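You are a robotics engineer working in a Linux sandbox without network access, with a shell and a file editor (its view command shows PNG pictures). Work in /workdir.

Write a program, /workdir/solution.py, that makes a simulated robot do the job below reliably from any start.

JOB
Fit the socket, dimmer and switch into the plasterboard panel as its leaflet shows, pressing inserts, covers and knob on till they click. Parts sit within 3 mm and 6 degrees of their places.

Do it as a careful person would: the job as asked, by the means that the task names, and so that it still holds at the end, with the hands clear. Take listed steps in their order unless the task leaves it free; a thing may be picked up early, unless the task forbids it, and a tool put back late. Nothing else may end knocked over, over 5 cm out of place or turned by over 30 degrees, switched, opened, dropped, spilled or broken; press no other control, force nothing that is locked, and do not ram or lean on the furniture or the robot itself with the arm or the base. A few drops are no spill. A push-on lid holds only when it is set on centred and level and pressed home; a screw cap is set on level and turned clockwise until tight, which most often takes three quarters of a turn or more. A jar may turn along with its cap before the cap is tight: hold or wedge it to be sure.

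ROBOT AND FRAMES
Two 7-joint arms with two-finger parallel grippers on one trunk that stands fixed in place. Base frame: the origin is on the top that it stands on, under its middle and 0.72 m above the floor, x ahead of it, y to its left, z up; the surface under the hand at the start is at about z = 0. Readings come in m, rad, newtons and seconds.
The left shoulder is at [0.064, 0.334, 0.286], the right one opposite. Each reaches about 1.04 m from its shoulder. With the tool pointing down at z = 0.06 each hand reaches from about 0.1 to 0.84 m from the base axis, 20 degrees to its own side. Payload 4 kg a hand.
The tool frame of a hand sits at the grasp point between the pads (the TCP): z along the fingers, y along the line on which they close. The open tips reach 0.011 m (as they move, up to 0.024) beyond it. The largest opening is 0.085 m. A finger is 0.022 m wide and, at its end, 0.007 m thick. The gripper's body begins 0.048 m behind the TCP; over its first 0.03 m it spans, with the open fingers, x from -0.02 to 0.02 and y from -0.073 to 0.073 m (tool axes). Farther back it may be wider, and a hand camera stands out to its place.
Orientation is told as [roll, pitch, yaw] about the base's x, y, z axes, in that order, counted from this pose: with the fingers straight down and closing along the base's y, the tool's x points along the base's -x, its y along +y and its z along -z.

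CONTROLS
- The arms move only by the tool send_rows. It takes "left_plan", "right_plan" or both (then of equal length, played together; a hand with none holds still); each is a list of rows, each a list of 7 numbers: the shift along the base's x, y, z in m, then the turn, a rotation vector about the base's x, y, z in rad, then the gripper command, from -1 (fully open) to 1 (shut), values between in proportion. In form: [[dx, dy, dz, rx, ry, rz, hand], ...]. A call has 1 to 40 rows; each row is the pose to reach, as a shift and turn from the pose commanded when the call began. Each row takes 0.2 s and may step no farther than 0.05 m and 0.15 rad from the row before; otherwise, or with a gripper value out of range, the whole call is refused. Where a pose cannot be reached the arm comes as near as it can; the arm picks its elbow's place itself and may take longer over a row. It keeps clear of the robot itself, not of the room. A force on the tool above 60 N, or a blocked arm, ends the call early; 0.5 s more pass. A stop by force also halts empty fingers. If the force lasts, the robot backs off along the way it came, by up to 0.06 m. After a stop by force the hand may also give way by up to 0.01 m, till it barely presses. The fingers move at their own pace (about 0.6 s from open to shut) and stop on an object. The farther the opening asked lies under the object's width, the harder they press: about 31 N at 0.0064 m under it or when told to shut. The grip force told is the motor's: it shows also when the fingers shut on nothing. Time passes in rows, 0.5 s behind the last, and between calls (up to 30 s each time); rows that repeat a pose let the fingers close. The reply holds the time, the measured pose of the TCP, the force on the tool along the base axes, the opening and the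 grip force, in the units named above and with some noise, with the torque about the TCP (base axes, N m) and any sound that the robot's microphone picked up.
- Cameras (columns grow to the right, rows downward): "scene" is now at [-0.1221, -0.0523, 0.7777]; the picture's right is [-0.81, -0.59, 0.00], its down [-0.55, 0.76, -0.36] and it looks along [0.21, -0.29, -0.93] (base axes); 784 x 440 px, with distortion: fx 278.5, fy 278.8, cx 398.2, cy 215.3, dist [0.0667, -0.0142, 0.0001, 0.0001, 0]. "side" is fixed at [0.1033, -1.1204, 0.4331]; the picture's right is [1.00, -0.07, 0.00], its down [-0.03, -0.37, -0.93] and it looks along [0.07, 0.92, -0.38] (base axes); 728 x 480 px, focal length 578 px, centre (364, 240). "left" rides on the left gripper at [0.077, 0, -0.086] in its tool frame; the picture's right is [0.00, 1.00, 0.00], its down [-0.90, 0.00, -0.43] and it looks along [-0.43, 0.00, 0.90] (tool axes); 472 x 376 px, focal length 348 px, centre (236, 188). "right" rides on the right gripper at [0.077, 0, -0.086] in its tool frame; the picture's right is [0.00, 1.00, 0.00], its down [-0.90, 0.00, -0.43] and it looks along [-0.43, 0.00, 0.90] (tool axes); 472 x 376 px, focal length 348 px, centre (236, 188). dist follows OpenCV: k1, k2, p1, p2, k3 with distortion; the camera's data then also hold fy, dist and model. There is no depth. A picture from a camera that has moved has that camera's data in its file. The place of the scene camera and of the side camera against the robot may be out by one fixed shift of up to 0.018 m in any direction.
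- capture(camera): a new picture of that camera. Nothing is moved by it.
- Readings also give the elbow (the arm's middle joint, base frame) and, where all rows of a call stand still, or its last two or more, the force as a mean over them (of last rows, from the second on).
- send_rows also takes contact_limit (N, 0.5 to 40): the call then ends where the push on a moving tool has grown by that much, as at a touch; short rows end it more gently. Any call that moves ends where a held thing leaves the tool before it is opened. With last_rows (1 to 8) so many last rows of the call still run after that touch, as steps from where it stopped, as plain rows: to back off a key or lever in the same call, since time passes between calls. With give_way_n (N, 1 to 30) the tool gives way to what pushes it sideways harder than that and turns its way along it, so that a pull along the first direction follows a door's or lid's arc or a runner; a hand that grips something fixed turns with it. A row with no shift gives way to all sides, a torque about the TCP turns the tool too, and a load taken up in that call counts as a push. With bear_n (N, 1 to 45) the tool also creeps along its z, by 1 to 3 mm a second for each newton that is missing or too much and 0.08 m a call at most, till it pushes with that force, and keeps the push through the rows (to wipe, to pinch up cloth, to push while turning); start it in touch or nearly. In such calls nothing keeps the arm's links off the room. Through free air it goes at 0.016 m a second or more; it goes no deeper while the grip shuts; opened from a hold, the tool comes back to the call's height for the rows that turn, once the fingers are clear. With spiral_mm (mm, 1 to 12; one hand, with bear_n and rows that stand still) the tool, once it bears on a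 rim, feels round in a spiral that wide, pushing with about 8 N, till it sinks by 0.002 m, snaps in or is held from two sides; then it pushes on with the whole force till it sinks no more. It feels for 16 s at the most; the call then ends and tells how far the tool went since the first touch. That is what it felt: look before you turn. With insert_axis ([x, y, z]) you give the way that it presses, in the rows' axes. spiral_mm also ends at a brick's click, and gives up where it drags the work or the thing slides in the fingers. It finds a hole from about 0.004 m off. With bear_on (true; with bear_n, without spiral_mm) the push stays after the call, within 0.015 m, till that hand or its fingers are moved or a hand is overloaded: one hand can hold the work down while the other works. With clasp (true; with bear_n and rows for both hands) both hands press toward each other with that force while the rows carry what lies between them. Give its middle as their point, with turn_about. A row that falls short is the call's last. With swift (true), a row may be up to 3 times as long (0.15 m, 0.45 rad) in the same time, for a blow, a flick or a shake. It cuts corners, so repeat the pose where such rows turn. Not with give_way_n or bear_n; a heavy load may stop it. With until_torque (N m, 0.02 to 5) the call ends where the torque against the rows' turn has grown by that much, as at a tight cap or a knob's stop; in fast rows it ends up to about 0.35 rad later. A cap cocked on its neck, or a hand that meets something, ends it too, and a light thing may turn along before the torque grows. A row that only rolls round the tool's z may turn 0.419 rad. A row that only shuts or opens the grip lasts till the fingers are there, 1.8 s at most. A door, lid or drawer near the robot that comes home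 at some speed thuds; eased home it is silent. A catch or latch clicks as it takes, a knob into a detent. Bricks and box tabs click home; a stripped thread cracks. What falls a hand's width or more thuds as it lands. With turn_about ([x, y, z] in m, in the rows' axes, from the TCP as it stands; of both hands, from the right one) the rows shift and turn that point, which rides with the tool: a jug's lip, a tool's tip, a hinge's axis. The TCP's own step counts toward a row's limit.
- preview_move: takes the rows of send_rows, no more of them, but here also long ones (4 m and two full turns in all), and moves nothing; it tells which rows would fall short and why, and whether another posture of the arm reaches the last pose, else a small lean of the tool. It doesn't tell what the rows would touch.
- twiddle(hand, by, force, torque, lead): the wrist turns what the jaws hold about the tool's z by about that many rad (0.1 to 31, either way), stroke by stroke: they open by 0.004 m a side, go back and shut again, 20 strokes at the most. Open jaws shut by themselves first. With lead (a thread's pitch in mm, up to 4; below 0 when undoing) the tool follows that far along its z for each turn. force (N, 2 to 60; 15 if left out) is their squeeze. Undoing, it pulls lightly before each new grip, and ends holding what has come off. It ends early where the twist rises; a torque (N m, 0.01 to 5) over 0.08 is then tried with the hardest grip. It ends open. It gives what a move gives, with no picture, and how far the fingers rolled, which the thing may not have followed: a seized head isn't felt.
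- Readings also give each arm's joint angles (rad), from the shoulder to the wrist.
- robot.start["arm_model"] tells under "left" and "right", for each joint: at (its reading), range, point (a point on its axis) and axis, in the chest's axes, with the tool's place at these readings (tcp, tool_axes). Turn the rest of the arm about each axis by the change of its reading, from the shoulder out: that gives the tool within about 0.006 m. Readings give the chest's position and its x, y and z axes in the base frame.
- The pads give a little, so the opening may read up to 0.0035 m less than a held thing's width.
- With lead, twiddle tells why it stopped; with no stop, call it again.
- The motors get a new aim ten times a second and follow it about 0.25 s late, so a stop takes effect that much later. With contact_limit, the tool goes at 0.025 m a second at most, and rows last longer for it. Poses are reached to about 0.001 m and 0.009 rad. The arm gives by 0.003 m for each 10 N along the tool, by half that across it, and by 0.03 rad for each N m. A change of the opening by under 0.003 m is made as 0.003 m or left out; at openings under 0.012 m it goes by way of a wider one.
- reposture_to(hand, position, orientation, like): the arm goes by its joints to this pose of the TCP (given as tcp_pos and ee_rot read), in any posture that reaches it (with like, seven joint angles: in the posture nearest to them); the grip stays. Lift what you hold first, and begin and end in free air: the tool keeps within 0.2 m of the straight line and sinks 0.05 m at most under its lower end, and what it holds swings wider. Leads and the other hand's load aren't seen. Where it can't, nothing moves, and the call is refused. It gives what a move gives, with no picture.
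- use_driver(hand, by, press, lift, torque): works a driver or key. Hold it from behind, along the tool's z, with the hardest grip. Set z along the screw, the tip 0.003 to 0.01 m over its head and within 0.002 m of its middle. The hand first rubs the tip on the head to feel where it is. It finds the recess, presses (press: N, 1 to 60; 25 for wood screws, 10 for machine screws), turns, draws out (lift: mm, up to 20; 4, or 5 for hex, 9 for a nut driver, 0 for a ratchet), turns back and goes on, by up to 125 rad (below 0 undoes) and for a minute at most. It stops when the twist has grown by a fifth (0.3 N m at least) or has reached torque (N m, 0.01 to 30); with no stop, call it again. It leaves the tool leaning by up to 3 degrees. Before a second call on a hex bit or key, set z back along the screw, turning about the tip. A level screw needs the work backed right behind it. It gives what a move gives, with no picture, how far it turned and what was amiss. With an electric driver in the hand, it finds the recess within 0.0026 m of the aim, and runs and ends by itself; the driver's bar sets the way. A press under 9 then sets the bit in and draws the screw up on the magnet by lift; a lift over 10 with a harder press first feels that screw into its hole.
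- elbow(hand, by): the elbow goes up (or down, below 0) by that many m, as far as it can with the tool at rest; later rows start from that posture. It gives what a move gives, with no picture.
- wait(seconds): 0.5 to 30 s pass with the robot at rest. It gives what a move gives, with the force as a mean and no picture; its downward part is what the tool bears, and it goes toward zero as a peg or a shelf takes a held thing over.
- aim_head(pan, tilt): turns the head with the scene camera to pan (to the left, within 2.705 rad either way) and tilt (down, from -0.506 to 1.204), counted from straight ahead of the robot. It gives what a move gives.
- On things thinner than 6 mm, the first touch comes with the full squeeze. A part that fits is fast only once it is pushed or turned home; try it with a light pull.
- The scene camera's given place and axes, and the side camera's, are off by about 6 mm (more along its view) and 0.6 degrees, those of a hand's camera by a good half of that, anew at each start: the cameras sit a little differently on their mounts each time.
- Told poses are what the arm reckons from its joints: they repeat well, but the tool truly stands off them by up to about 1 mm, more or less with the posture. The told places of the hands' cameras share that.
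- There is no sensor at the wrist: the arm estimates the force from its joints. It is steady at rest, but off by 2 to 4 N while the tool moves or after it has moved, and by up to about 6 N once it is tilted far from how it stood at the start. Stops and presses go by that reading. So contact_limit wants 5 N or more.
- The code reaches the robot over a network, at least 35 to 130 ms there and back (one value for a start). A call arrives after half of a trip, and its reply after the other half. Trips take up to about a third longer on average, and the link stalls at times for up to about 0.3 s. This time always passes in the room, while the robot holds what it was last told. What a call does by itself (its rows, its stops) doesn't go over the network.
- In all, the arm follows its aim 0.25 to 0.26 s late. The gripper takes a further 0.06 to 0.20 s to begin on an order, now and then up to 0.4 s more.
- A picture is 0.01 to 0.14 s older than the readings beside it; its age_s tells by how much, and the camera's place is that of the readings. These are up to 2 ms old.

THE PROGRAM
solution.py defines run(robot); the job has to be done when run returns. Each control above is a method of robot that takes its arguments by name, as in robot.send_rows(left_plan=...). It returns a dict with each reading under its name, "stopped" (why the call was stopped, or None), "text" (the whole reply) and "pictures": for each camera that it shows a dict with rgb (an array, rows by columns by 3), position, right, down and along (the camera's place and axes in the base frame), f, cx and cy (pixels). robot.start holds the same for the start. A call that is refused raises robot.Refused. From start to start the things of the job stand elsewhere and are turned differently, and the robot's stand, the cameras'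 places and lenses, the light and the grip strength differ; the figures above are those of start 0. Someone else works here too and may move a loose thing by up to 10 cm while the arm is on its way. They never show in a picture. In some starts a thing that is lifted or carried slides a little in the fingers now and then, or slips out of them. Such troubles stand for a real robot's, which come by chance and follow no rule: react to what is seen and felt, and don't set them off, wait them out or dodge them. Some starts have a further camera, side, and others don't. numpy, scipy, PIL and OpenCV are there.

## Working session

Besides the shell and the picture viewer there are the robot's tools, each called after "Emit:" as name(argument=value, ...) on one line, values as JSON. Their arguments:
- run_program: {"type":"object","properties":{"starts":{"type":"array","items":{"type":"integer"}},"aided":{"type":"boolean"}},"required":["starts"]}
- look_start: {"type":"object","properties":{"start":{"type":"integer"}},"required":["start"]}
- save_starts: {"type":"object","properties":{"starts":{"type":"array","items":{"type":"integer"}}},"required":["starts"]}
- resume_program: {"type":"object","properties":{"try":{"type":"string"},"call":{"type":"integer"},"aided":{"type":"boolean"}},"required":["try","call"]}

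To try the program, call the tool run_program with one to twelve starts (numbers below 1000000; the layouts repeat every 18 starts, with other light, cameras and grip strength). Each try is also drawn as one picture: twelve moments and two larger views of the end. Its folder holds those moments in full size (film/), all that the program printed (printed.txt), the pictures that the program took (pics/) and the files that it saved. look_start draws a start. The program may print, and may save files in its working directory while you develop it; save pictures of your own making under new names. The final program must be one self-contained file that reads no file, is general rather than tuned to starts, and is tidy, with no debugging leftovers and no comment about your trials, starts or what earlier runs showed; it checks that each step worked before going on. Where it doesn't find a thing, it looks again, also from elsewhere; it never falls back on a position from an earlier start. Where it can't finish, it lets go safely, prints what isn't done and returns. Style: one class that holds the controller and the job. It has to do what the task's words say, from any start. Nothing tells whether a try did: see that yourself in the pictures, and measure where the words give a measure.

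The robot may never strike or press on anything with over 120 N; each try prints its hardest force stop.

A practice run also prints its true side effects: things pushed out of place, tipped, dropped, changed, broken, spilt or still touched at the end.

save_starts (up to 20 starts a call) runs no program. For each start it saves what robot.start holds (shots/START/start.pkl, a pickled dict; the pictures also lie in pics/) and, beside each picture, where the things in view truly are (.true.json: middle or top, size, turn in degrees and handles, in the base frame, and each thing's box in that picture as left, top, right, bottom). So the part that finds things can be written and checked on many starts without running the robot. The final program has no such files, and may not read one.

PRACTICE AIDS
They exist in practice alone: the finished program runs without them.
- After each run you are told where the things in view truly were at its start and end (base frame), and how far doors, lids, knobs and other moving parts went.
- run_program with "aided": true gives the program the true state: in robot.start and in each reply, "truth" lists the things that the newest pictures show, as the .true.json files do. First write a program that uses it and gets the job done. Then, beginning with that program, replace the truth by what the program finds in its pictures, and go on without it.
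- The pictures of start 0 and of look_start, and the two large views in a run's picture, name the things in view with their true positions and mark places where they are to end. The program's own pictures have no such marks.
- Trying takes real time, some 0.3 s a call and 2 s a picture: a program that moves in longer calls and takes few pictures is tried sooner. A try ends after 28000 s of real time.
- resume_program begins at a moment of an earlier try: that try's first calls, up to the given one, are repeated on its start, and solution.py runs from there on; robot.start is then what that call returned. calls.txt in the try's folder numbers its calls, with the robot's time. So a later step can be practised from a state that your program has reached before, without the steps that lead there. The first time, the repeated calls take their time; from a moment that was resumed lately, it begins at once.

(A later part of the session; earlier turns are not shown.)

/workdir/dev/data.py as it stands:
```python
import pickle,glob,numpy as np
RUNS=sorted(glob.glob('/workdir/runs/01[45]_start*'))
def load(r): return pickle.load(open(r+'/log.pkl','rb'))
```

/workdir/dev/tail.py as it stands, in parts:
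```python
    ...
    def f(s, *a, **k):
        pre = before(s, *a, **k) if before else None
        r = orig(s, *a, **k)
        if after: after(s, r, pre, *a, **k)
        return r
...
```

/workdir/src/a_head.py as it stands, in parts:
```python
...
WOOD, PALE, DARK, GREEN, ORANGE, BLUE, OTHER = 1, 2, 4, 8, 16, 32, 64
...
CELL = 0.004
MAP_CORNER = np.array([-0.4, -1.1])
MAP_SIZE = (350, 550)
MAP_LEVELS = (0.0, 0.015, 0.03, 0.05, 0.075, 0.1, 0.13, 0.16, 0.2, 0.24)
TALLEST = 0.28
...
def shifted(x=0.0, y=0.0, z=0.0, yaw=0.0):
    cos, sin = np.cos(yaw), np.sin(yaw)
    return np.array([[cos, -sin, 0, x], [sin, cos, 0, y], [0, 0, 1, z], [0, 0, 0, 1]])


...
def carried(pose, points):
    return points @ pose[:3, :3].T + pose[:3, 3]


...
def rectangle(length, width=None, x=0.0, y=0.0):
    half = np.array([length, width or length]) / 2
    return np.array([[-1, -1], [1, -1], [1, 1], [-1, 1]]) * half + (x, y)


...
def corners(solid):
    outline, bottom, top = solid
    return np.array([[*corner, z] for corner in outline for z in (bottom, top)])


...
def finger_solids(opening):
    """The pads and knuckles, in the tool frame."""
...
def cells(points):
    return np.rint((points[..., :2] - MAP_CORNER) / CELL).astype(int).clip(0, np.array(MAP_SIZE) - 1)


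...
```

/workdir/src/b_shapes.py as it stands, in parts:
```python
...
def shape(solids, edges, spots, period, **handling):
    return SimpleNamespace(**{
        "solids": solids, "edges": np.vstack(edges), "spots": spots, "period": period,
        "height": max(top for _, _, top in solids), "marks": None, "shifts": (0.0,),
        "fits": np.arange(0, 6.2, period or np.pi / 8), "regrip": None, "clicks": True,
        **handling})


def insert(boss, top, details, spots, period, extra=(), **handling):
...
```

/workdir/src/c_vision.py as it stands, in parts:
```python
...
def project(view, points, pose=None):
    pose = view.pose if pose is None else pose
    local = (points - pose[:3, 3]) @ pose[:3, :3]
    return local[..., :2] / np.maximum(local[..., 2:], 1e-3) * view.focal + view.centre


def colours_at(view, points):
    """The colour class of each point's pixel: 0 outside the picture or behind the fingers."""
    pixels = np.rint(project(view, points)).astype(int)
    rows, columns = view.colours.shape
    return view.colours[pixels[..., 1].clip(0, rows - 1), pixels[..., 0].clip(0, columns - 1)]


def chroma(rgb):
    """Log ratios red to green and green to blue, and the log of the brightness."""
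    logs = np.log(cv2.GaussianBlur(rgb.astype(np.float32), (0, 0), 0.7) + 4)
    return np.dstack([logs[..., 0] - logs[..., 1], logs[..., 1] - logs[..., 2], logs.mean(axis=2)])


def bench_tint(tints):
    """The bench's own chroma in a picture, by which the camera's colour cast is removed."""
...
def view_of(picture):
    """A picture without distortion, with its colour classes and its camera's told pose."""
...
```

```bash
cd /workdir && cut -c1-200 runs/016_start0/log.txt | head -150
```

```text
  travel #1 (array([340.6, 522. , 326.1]), np.float64(-145.6)) [0.34, 0.6, 0.35, 0.0, 0.0] j [ 0.3  0.1  1.   1.7 -0.1  1.3  0.1]
  travel #2 (array([ 340.6, -522. ,  326.1]), np.float64(145.6)) [0.34, -0.6, 0.35, 0.0, 0.0] j [-0.5  0.1  0.1  1.7 -0.   1.4  0. ]
  travel #4 (array([ 471.8, -273. ,  334.8]), np.float64(180.0)) [0.33, 0.18, 0.34, -0.18, 0.3] j [-0.1  0.1 -0.3  1.8  0.1  1.  -0.2]
  travel #6 (array([346.8, -56.5, 334.8]), np.float64(180.0)) [0.34, 0.95, 0.34, -0.95, 0.3] j [ 0.4  0.1 -0.6  1.7  0.3  1.2 -1.1]
  travel #8 (array([101.2, -40.5, 334.8]), np.float64(150.0)) [0.34, 1.68, 0.34, -2.21, 0.3] j [ 1.   0.1 -0.8  1.7  0.3  1.5 -2.3]
  travel #10 (array([ 210.9, -489.6,  326.2]), np.float64(-0.0)) [0.33, -0.51, 0.32, -2.63, 0.45] j [-0.2  0.1  0.3  1.8  0.2  1.6 -2.6]
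  travel #12 (array([ 406.9, -473.5,  334.8]), np.float64(30.0)) [0.44, -0.23, 0.34, -2.39, 0.3] j [-0.1  0.3  0.1  1.4  0.2  1.6 -2.4]
  infeasible [[0.29, -0.52, 0.24, 2.36, 0.45]]
  infeasible [[0.3, -0.02, 0.27, 2.64, 0.3]]
  infeasible [[0.32, -0.39, 0.24, 2.49, 0.45]]
  infeasible [[0.35, -0.26, 0.24, 2.61, 0.45]]
  infeasible [[0.34, -0.68, 0.2, 2.51, 0.6]]
  infeasible [[0.26, 0.57, 0.19, 0.74, -0.15]]
  infeasible [[0.24, 0.63, 0.19, 0.94, -0.15]]
  infeasible [[0.27, 0.5, 0.19, 0.55, -0.15]]
  infeasible [[0.24, -0.29, 0.18, 2.12, 0.3]]
  infeasible [[0.28, 0.43, 0.19, 0.36, -0.15]]
  travel #14 (array([ 322.7, -312.7,  246.4]), np.float64(150.0)) [0.3, -0.02, 0.27, -0.5, -0.15] j [-0.2  0.1 -0.2  2.  -0.1  1.2 -0.5]
  travel #16 (array([ 257.5, -260.2,  170.4]), np.float64(75.0)) [0.24, 0.5, 0.19, -2.33, 0.15] j [ 0.2  0.1 -0.3  2.3  0.2  0.9 -2.5]
calibrated right 7 (array([ 259.3, -280.4,    0.1]), np.float64(-90.0)) [ 2.2  2.3 -8.1] [5. 0. 7.]
loose [('frame', 419.0, -278.0), ('wall box', 495.0, -101.0), ('switch rocker', 381.0, 22.0), ('wall box', 180.0, -77.0), ('socket cover', 271.0, 78.0), ('dimmer cover', 108.0, -566.0), ('socket inser
== start ('wall box', 0)
  plan right wall box (array([179.8, -77.3,   0.1]), np.float64(72.0)) cost 0.18 turn 90 lean -0.07 final
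  travel #18 (array([180.9, -77.6, 114.8]), np.float64(162.0)) [0.28, 1.05, 0.14, -1.36, -0.07] j [ 0.5  0.4 -0.7  2.3  0.3  0.6 -1.7]
  plan right wall box (array([179.7, -77.3,   0.1]), np.float64(72.0)) cost 0.14 turn 90 lean -0.07 final
  measure True [-0.1 -0.2 -0.1] [-0.  0. -0.] sup 0.95
  measure True [-0.  -0.1 -0.2] [ 0.  0. -0.] sup 0.94
  travel #32 (array([ 260.5, -209.4,  127.1]), np.float64(180.0)) [0.25, 0.5, 0.15, -0.5, -0.07] j [-0.1  0.3 -0.7  2.4  0.2  0.7 -0.7]
  held [-0.5 -0.4  0.2] [ 1. -1.  0.] sup 0.98 top 0.23
  drift panel [ 0.3 -0.3  0.1] [-0.  0. -7.] sup 0.84 n 151
  lower_in True [-0.3 -0.  11.6] [-1.  1.  1.]
  drift panel [-0.2 -0.3  0.3] [-0.  0. -0.] sup 0.88 n 190
  inspect [-0.  -0.3 -0.2] [ 0.  8. -0.] sup 1.00 n 144
== ('wall box', 0) True t=96 #39
== start ('wall box', 1)
  plan right wall box (array([312.4, -76.6,  -0. ]), np.float64(42.0)) cost 0.31 turn 180 lean -0.14 final
  travel #40 (array([314.1, -75. , 115.3]), np.float64(-138.0)) [0.4, 0.78, 0.14, -0.05, -0.14] j [ 0.3  0.6 -0.8  1.9  0.5  0.9 -0.5]
  measure True [ 0.1 -0.2  0.2] [-1.  1. -0.] sup 0.99
  plan right wall box (array([312.5, -76.8,   0.1]), np.float64(42.0)) cost 0.29 turn 180 lean -0.14 final
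  measure True [ 0.3 -0.3 -0. ] [-0.  0. -0.] sup 0.97
  measure True [-0.2  0.1 -0. ] [-0.  0.  0.] sup 0.97
  travel #54 (array([ 261.6, -280.4,  127.7]), np.float64(180.0)) [0.25, 0.2, 0.15, -0.2, -0.14] j [-0.3  0.3 -0.6  2.4  0.2  0.7 -0.4]
  held [ 0.3 -0.6 -0.5] [-2. -2. -0.] sup 0.96 top 0.35
  drift panel [ 0.1 -0.1  0.4] [-0.  0.  3.] sup 0.76 n 104
  lower_in True [-0.1 -0.2 10.8] [-3.  3. -4.]
  drift panel [0.1 0.  0.4] [-0.  0.  2.] sup 0.94 n 177
  inspect [ 0.2 -0.2 -0.3] [1. 5. 2.] sup 1.00 n 144
== ('wall box', 1) True t=137 #64
== start ('wall box', 2)
  plan right wall box (array([ 495.3, -101.3,    0.1]), np.float64(18.0)) cost 0.79 turn -158 lean 0.35 final
  travel #65 (array([ 490.9, -105.1,  116.8]), np.float64(-139.5)) [0.38, 0.42, 0.12, 0.29, 0.35] j [-0.   0.6 -0.6  2.   0.6  0.4 -0.3]
  plan right wall box (array([ 496. , -101.7,   -0.1]), np.float64(18.0)) cost 0.46 turn 68 lean -0.14 final
  travel #67 (array([ 495.8, -104. ,  115.2]), np.float64(85.5)) [0.47, 0.4, 0.14, -2.05, -0.14] j [ 0.2  0.6 -0.3  1.7  0.   0.8 -2.1]
  plan right wall box (array([ 495.8, -101.3,   -0.3]), np.float64(18.0)) cost 0.39 turn 68 lean -0.14 final
  measure True [-0.1  0.2 -0.1] [ 0.  0. -0.] sup 0.96
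  measure True [ 0.3 -0.   0.1] [ 0.  0. -0.] sup 0.95
  travel #81 (array([ 261.4, -352.3,  127.7]), np.float64(157.5)) [0.24, -0.16, 0.15, -0.23, -0.14] j [-0.6  0.2 -0.6  2.4  0.1  0.7 -0.4]
  held [-0.7 -0.6  0.4] [-1.  0. -0.] sup 0.96 top 0.17
  drift panel [ 1.  0. -0.] [ 0.  0. -0.] sup 0.74 n 84
  lower_in True [-0.5  0.4 12. ] [-3.  0. -5.]
  drift panel [-0.1  0.2  0.2] [-0.  0.  0.] sup 0.98 n 151
  inspect [-0.1 -0.4 -0.1] [ 0. -1.  0.] sup 1.00 n 144
== ('wall box', 2) True t=184 #91
== start ('socket insert', 0)
  plan right socket insert (array([ 441.7, -521.6,    0.1]), np.float64(98.3)) cost 0.56 turn 90 lean -0.07 final
  travel #92 (array([ 443.2, -521.4,  112.9]), np.float64(-171.7)) [0.45, -0.44, 0.14, 0.58, -0.07] j [-0.8  0.6 -0.5  1.8  0.4  0.9  0.2]
  plan right socket insert (array([ 441.6, -521.6,    0.1]), np.float64(98.5)) cost 0.55 turn 90 lean -0.07 final
  measure True [ 0.1 -0.2  0.1] [-0.  1. -9.] sup 0.82
  measure True [-0.4 -0.1  0.3] [-0.  1. 12.] sup 0.80
  travel #106 (array([ 260.8, -209.4,  129. ]), np.float64(180.0)) [0.25, 0.5, 0.15, -0.5, -0.07] j [-0.1  0.3 -0.7  2.4  0.2  0.7 -0.8]
  held [ 0.3 -0.5  0.1] [-0. -0. -1.] sup 0.88 top 0.14
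  drift panel [ 1.3 -0.3 -0.2] [-0.  0.  0.] sup 0.76 n 87
   #112 t=218 {'contact_limit': 7} z=84.4 F [-3.4, 0.8, 0.8] w 0.044 stopped in row 18 (right hand): the force on the tool changed by as much as 
  lower_in True [-0.4 -0.1  1.7] [ 2. -0.  4.]
   #113 t=220 {'contact_limit': 22} z=82.0 F [-3.2, 0.8, -2.4] w 0.044 stopped in row 7 (right hand): the force on the tool changed by as much as  snap
  pressed True sank 2.4
  drift panel [-0.2 -0.3 -0.1] [-0. -0.  0.] sup 0.90 n 129
  inspect [-0.5 -0.1 -0.6] [ 0.  4. 11.] sup 0.94 n 161
== ('socket insert', 0) True t=224 #117
== start ('dimmer insert', 1)
  plan right dimmer insert (array([ 193.1, -488.5,    0.2]), np.float64(4.4)) cost 0.92 turn 180 lean -0.21 final
  travel #118 (array([ 197.7, -488.2,  129. ]), np.float64(-175.6)) [0.25, -0.65, 0.15, 0.73, -0.21] j [-1.   0.2 -0.4  2.4  0.3  0.8  0.4]
  plan right dimmer insert (array([ 192.8, -488.9,   -0. ]), np.float64(4.4)) cost 0.91 turn 180 lean -0.21 final
  measure True [ 0.   0.1 -0. ] [0. 0. 2.] sup 0.94
  measure True [-0.3 -0.   0.2] [-0.  2. -5.] sup 0.99
  travel #132 (array([ 263.8, -280.4,  130.1]), np.float64(180.0)) [0.27, 0.18, 0.15, -0.18, -0.21] j [-0.4  0.3 -0.7  2.3  0.2  0.8 -0.4]
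  held [-0.1 -0.6  0.7] [-1. 10. -7.] sup 0.78 top 0.14
  drift panel [-0.   0.   0.4] [0. 0. 0.] sup 0.97 n 63
   #138 t=256 {'contact_limit': 7} z=85.7 F [-2.3, -0.3, 0.9] w 0.044 stopped in row 17 (right hand): the force on the tool changed by as much as 
  lower_in True [ 0.2 -0.3  1.9] [ 3.  5. -3.]
   #139 t=258 {'contact_limit': 22} z=84.3 F [-2.5, -1.1, 2.5] w 0.044 stopped in row 7 (right hand): the force on the tool changed by as much as  snap
  pressed True sank 1.4
  drift panel [-0.1 -0.3  0.4] [-0.  0. -0.] sup 0.95 n 139
  inspect [-0.4 -0.2 -0.2] [2. 0. 5.] sup 1.00 n 159
== ('dimmer insert', 1) True t=262 #143
== start ('switch insert', 2)
  plan right switch insert (array([ 335.2, -509.1,    0.1]), np.float64(75.5)) cost 0.99 turn 90 lean -0.14 final
  travel #144 (array([ 338.2, -509.9,  111.8]), np.float64(165.5)) [0.37, -0.54, 0.13, 0.28, -0.14] j [-0.9  0.5 -0.4  2.   0.3  0.8 -0. ]
  plan right switch insert (array([ 335.2, -509.1,    0.1]), np.float64(75.4)) cost 0.99 turn 90 lean -0.14 final
  measure True [ 0.1 -0.  -0. ] [0. 1. 2.] sup 0.96
  measure True [-0.2  0.1  0.1] [ 0.  2. -0.] sup 0.93
  travel #158 (array([ 262.3, -351.4,  129.6]), np.float64(180.0)) [0.25, -0.09, 0.15, 0.09, -0.14] j [-0.6  0.2 -0.6  2.4  0.2  0.7 -0.1]
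  held [-0.4 -0.4  0.3] [ 1. 11.  0.] sup 0.93 top 0.14
  drift panel [-0.2  0.2  0.3] [0. 0. 1.] sup 0.99 n 73
   #161 t=290 {'contact_limit': 7} z=85.8 F [-1.2, 0.0, 1.9] w 0.044 stopped in row 18 (right hand): the force on the tool changed by as much as 
  lower_in True [ 0.6 -0.2  2.1] [ 1. -3. -4.]
   #162 t=292 {'contact_limit': 22} z=84.4 F [-1.2, -0.6, 0.3] w 0.044 stopped in row 7 (right hand): the force on the tool changed by as much as  snap
  pressed True sank 1.4
  drift panel [-0.1  0.1  0.1] [ 0. -0.  2.] sup 1.00 n 149
  inspect [-0.6  0.  -0.7] [ 2.  5. -4.] sup 1.00 n 201
== ('switch insert', 2) True t=297 #166
== start ('frame', 1)
  plan right frame (array([ 419.3, -278.2,    0.1]), np.float64(89.9)) cost 0.59 turn 180 lean -0.35 final
  travel #167 (array([ 419.3, -274.1,   77.3]), np.float64(-90.1)) [0.39, 0.42, 0.08, 1.15, -0.35] j [-0.1  0.7 -0.7  2.   0.9  1.   0.3]
  measure True [ 0.6 -0.3 -0.1] [-1.  0.  0.] sup 1.00
  plan right frame (array([ 419.8, -278.5,    0. ]), np.float64(89.9)) cost 0.54 turn 180 lean -0.35 final
  measure True [ 0.1  0.4 -0.2] [ 0. -1.  0.] sup 0.99
  measure True [-0.2  0.1  0. ] [ 0. -0. -0.] sup 0.97
  travel #181 (array([ 259.3, -276.3,  122.3]), np.float64(-90.0)) [0.26, 0.68, 0.13, 0.89, -0.35] j [-0.   0.4 -0.9  2.4  0.7  0.9  0.2]
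  held [-0.1 -0.4 -0.4] [-9.  2.  5.] sup 0.94 top 0.13
  RECOVER #182 pic 43 held w 0.0813 (array([ 259.9, -276.6,  122.2]), np.float64(-90.1)) sup -1.00 RuntimeError: its place was not seen
  RECOVER #183 pic 43 held w 0.0813 (array([ 259.5, -276.2,  160.5]), np.float64(-90.2)) sup -1.00 NoneType: None
  travel #185 (array([ 402.6, -308.3,  274.8]), np.float64(-120.0)) [0.3, -0.19, 0.28, 1.24, 0.3] j [-1.2  0.1 -1.1  1.9 -0.2  1.   1.2]
  travel #187 (array([ 278.7, -352.9,  266.7]), np.float64(-75.0)) [0.3, -0.54, 0.26, 2.38, 0.45] j [-1.6  0.3 -1.3  2.  -0.1  1.3  2.2]
  travel #189 (array([ 496.5, -310.2,  274.8]), np.float64(-60.0)) [0.49, -0.12, 0.28, 2.22, 0.3] j [-0.7  0.7 -1.   1.4  0.2  1.5  1.8]
  travel #191 (array([ 426.2, -125.6,  274.8]), np.float64(-30.0)) [0.47, 0.34, 0.28, 2.28, 0.3] j [-0.3  0.7 -1.1  1.4  0.3  1.5  1.8]
  travel #193 (array([243.5, -74.8, 274.8]), np.float64(-15.0)) [0.36, 0.71, 0.28, 2.17, 0.3] j [-0.2  0.5 -1.3  1.8  0.2  1.3  1.8]
  travel #195 (array([ 133.6, -165.6,  266.6]), np.float64(15.0)) [0.28, 0.77, 0.26, 2.63, 0.45] j [-0.4  0.5 -1.6  2.   0.1  1.4  2.1]
  travel #197 (array([ 201.4, -528.1,  274.8]), np.float64(-105.0)) [0.31, -1.18, 0.28, 2.49, 0.3] j [-2.3  0.6 -1.7  1.9  0.3  1.4  1.8]
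  travel #199 (array([ 405.3, -485.6,  274.8]), np.float64(-75.0)) [0.44, -0.58, 0.28, 2.42, 0.3] j [-1.3  0.7 -1.3  1.5  0.4  1.5  1.8]
  travel #201 (array([ 580.5, -337.5,  252.4]), np.float64(-150.0)) [0.38, -0.25, 0.22, 0.78, 0.6] j [-0.9  0.5 -1.   1.9  0.   0.5  0.6]
  travel #203 (array([561.5, -98.5, 266.6]), np.float64(-120.0)) [0.45, 0.26, 0.26, 0.79, 0.45] j [-0.4  0.6 -1.   1.6  0.3  0.8  0.4]
  travel #205 (array([389.1,  84.7, 274.8]), np.float64(-90.0)) [0.46, 0.78, 0.28, 0.79, 0.3] j [ 0.2  0.6 -1.   1.5  0.4  1.1  0.4]
  travel #207 (array([146.7,  89.3, 274.8]), np.float64(-60.0)) [0.36, 1.2, 0.28, 0.89, 0.3] j [ 0.3  0.5 -1.3  1.8  0.3  1.   0.5]
  travel #209 (array([ 33.5, -33.6, 252.4]), np.float64(-0.0)) [0.33, 1.11, 0.22, 2.03, 0.6] j [ 0.2  0.9 -1.7  2.   0.3  1.1  1.2]
  infeasible [[0.31, -1.1, 0.22, -2.3, 0.6]]
  infeasible [[0.36, -1.26, 0.22, -2.4, 0.6]]
  travel #211 (array([ 163.7, -645.6,  272.7]), np.float64(-135.0)) [0.33, -1.25, 0.3, 2.04, 0.0] j [-2.2  0.9 -1.9  1.8  0.8  1.6  1. ]
  travel #213 (array([ 390.9, -673. ,  276.9]), np.float64(-105.0)) [0.5, -0.88, 0.3, 2.19, 0.15] j [-1.5  0.9 -1.5  1.3  0.8  1.7  1.5]
  travel #215 (array([ 597.2, -520.4,  276.9]), np.float64(-75.0)) [0.6, -0.4, 0.3, 2.24, 0.15] j [-0.8  1.  -1.3  0.8  0.8  1.8  1.8]
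  travel #217 (array([ 340.6, -522. ,  326.1]), np.float64(145.6)) [0.34, -0.6, 0.35, 0.0, 0.0] j [-1.5  0.2 -1.1  1.7  0.2  1.4 -0.2]
  RECOVER #218 pic 59  w 0.0852 (array([ 468. , -209.2,  326.5]), np.float64(120.2)) sup 0.20 RuntimeError: it slipped out of the fingers
  travel #221 (array([ 468.4, -209.5,  326.2]), np.float64(120.0)) [0.54, -0.89, 0.32, -0.16, 0.45] j [ 1.1  0.6  0.4  1.1 -0.4  1.1  0.3]
  travel #223 (array([368.2, -36.1, 334.8]), np.float64(120.0)) [0.39, -0.83, 0.34, -0.22, 0.3] j [ 1.2  0.2  0.4  1.6 -0.2  1.1  0.3]
  travel #225 (array([134.3, -82.1, 335.9]), np.float64(90.0)) [0.37, -1.37, 0.36, -0.2, 0.15] j [ 1.5  0.2  0.2  1.6 -0.1  1.2  0.2]
  travel #227 (array([  17.6, -249.3,  334.8]), np.float64(75.0)) [0.49, -1.61, 0.34, -0.22, 0.3] j [ 1.7  0.4  0.1  1.2 -0.1  1.2  0.3]
  infeasible [[0.61, -1.45, 0.32, -0.12, 0.45]]
  infeasible [[0.62, -1.54, 0.32, 0.23, 0.45]]
  infeasible [[0.63, -1.36, 0.32, -0.47, 0.45]]
  infeasible [[0.53, -1.43, 0.28, -0.14, 0.6]]
```

View /workdir/runs/016_start0/film.png

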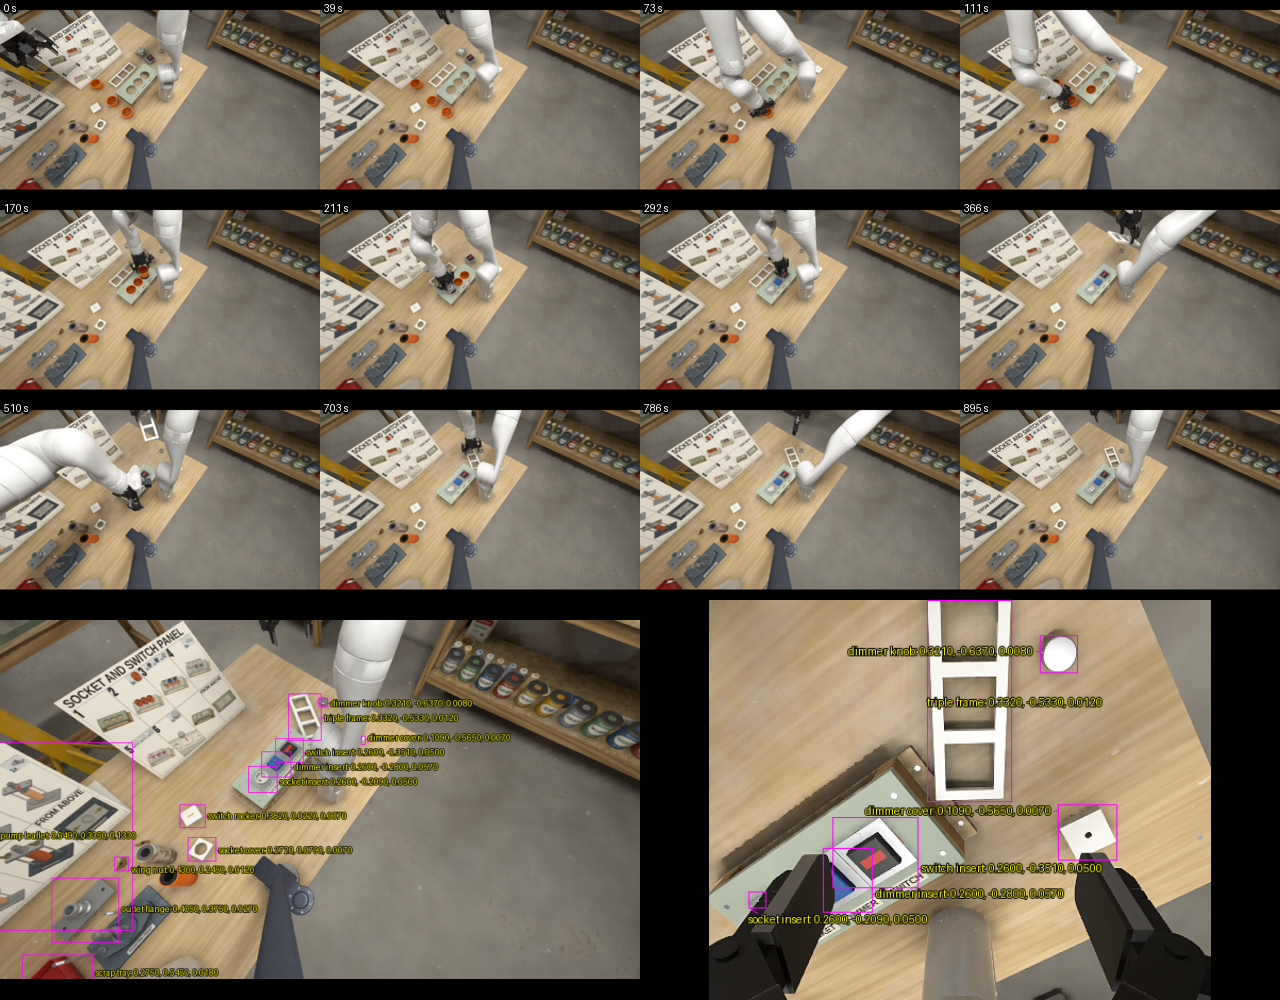

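```bash
cd /workdir && sed -n 11,26p runs/016_start0/calls.txt | cut -c1-200; ls runs/016_start0/pics | head -20; ls runs/016_start0/pics | wc -l; python -c "
import cv2
m=cv2.imread('runs/016_start0/map.png'); cv2.imwrite('/tmp/m.png',cv2.resize(m,None,fx=2,fy=2,interpolation=0))"
```

```text
11 26.5 s send_rows
12 26.6 s capture
13 27.0 s preview_move
14 33.7 s send_rows
15 33.8 s capture
16 34.2 s preview_move
17 36.9 s send_rows
18 37.0 s capture
19 37.3 s preview_move
20 37.5 s preview_move
21 37.7 s preview_move
22 37.9 s preview_move
23 38.2 s preview_move
24 38.4 s preview_move
25 38.5 s preview_move
26 38.7 s preview_move
000_left.json
000_left.png
000_right.json
000_right.png
000_scene.json
000_scene.png
000_side.json
000_side.png
005_scene.json
005_scene.png
008_right.json
008_right.png
012_right.json
012_right.png
015_right.json
015_right.png
019_right.json
019_right.png
022_right.json
022_right.png
288
```

View /tmp/m.png

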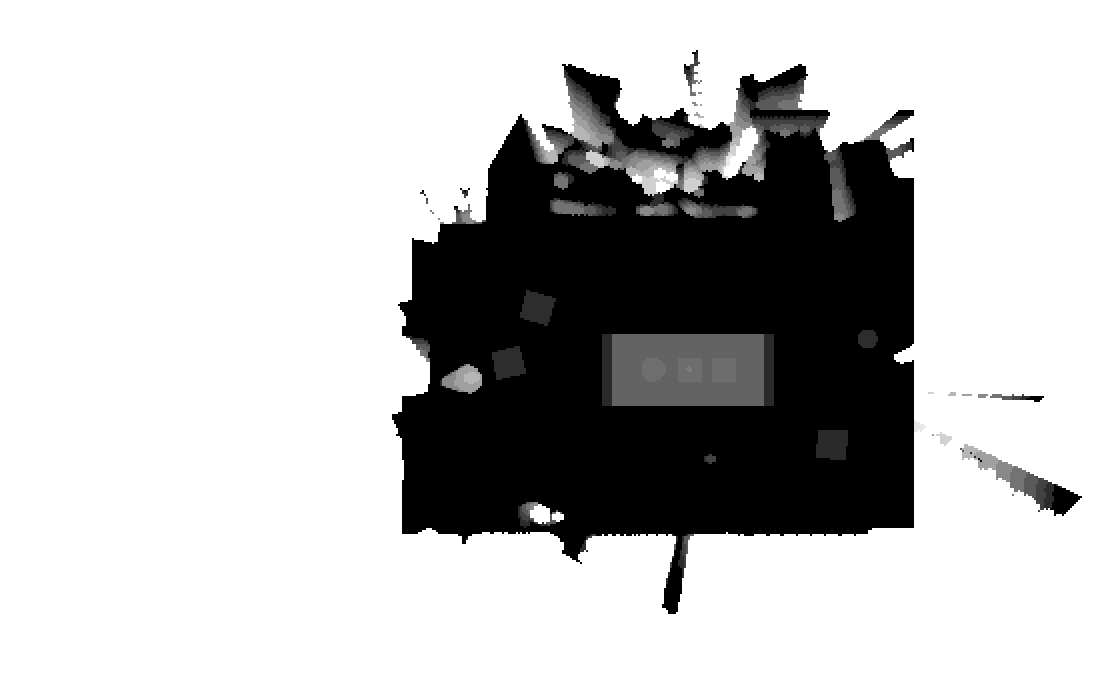

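```bash
cd /workdir && cat > dev/pic.py <<'E'
import sys,json,glob
from PIL import Image
exec(''.join(open(f'/workdir/src/{n}.py').read() for n in('a_head','b_shapes','c_vision','d_job')))
np.set_printoptions(precision=2,suppress=True,linewidth=200)
def loadpic(f):
    p=json.load(open(f[:-4]+'.json')); p['rgb']=np.array(Image.open(f).convert('RGB')); return p
def loadview(f):
    p=loadpic(f); v=view_of(p); v.rgb=p['rgb']; return v
PAL=np.zeros((128,3),np.uint8)
for k,c in{WOOD:(190,160,110),PALE:(255,255,255),DARK:(70,70,70),GREEN:(0,200,0),ORANGE:(255,90,0),BLUE:(0,0,255),OTHER:(255,0,255)}.items(): PAL[k]=c
def grid(ims,cols,f='/tmp/m.png',sc=1):
    h=max(i.shape[0] for i in ims); w=max(i.shape[1] for i in ims); M=np.zeros((h*((len(ims)+cols-1)//cols),w*cols,3),np.uint8)
    for k,i in enumerate(ims): M[k//cols*h:k//cols*h+i.shape[0],k%cols*w:k%cols*w+i.shape[1]]=i
    Image.fromarray(cv2.resize(M,None,fx=sc,fy=sc,interpolation=cv2.INTER_AREA if sc<1 else cv2.INTER_CUBIC)).save(f)
E
python - <<'E'
exec(open('/workdir/dev/pic.py').read())
F=sorted(glob.glob('runs/016_start0/pics/*_right.png'))[1:7]
V=[loadview(f) for f in F]
grid([v.rgb for v in V[:3]]+[PAL[v.colours] for v in V[:3]]+[v.rgb for v in V[3:]]+[PAL[v.colours] for v in V[3:]],3,sc=0.8)
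E
```

```text
(no output)
```

View /tmp/m.png

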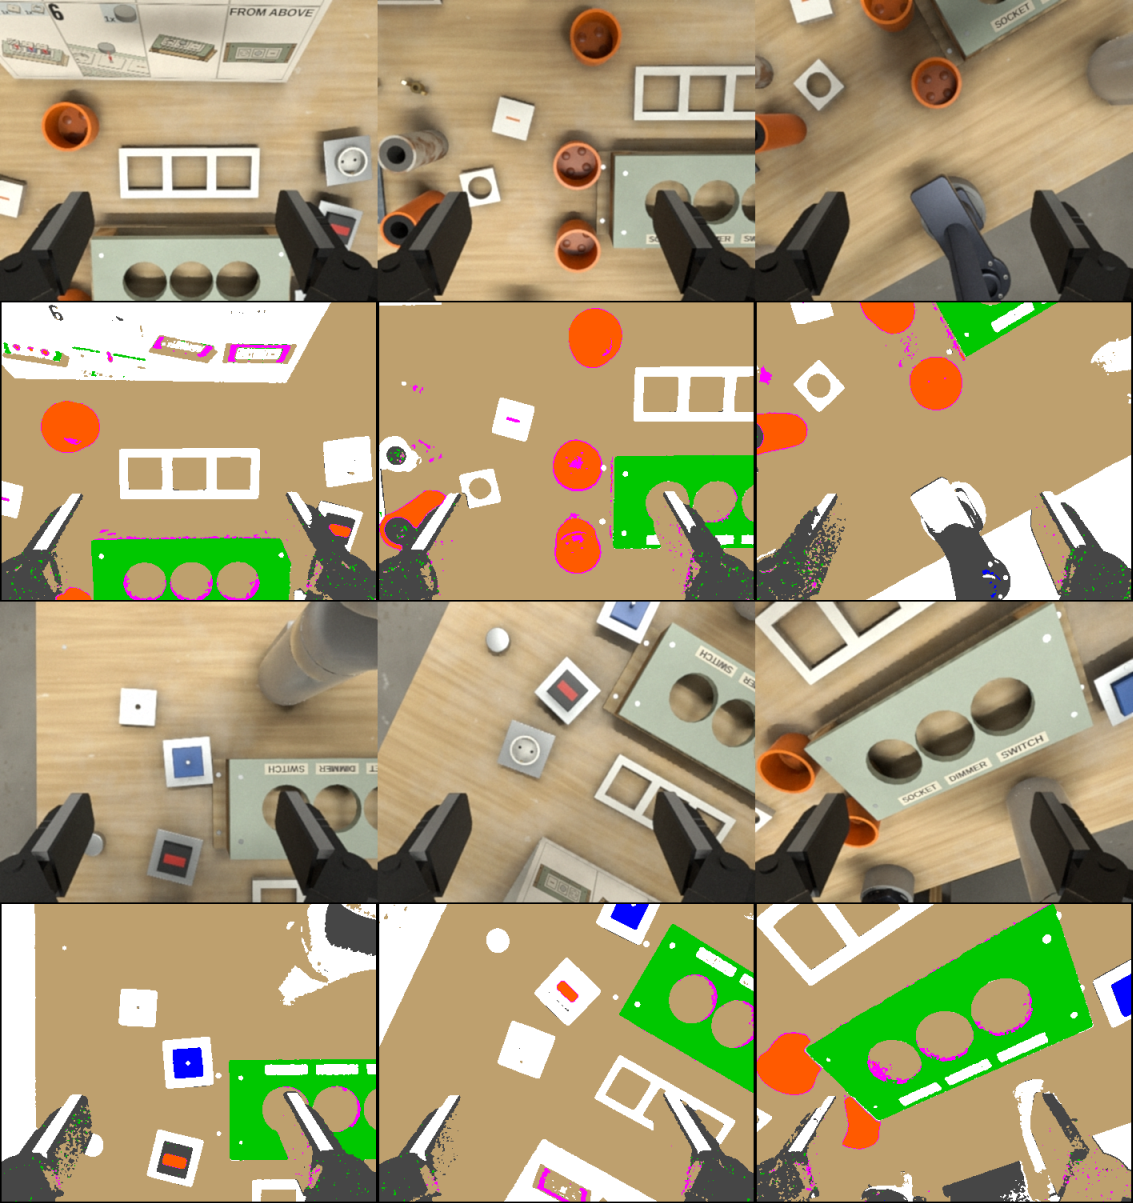

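```bash
cd /workdir && cat > dev/t6.py <<'E'
exec(open('/workdir/dev/pic.py').read())
sys.path.insert(0,'/workdir/dev')
from data import *
cal=pickle.load(open('/tmp/cal.pkl','rb'))
def bare(rgb):
    t=chroma(rgb); t=t-bench_tint(t); red,yellow,light=np.moveaxis(t,2,0)
    pallor=-(0.15*red+0.25*yellow)/0.085; green=0.6*yellow-red
    k=np.ones((5,5)); l=cv2.GaussianBlur(light,(0,0),1.0)
    rough=cv2.morphologyEx(l,cv2.MORPH_GRADIENT,k)
    m=((pallor<0.25)&(pallor>-0.6)&(abs(green)<0.05)&(light>-0.55)&(rough<0.16)).astype(np.uint8)
    m=cv2.medianBlur(m,5)
    m=cv2.erode(m,np.ones((3,3)))
    n,lab,st,_=cv2.connectedComponentsWithStats(m)
    return ((st[:,4]>1500)[lab]&(m>0)).astype(np.uint8)
ims=[];ms=[]
for r in RUNS[:6] if len(sys.argv)<2 else RUNS[6:]:
    log,T=load(r); M,P=cal[r]; sky=np.full(MAP_SIZE,TALLEST,np.float32)
    for e in log:
        if e['tag'] not in('ring','cal'): continue
        v=view_of(e['pic']); v.pose=v.told@M; b=bare(e['pic']['rgb'])
        Tt=np.eye(4); Tt[:3,:3]=e['pose'][1]; Tt[:3,3]=e['pose'][0]; m=np.zeros_like(b)
        for s in finger_solids(e['w']): cv2.fillConvexPoly(m,cv2.convexHull(np.int32(project(v,carried(Tt,corners(s))))),1)
        b[cv2.dilate(m,np.ones((21,21)))>0]=0; b=np.pad(b[2:-2,2:-2],2)
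        v.colours=b
        for h in MAP_LEVELS:
            i,j=np.nonzero(sky>h); fr=colours_at(v,np.c_[np.c_[i,j]*CELL+MAP_CORNER,np.full(len(i),h)])>0; sky[i[fr],j[fr]]=h
        if r==RUNS[1] and len(ms)<6: ms.append(np.where(b[...,None]>0,e['pic']['rgb']//2+np.uint8([0,100,0]),e['pic']['rgb']))
    im=cv2.applyColorMap(np.uint8((sky/0.28)**0.6*255),cv2.COLORMAP_JET)[...,::-1].copy()
    for t in T:
        o=carried(shifted(*t['centre'],np.radians(t['yaw'])),np.c_[rectangle(*t['size'][:2]),np.zeros(4)])
        cv2.polylines(im,[np.int32(cells(o)[:,::-1])],True,(255,255,255))
    ims.append(cv2.resize(im[80:310,70:400][::-1,::-1],None,fx=1.43,fy=1.43,interpolation=0))
grid(ims+ms,3)
E
python dev/t6.py
```

```text
(no output)
```

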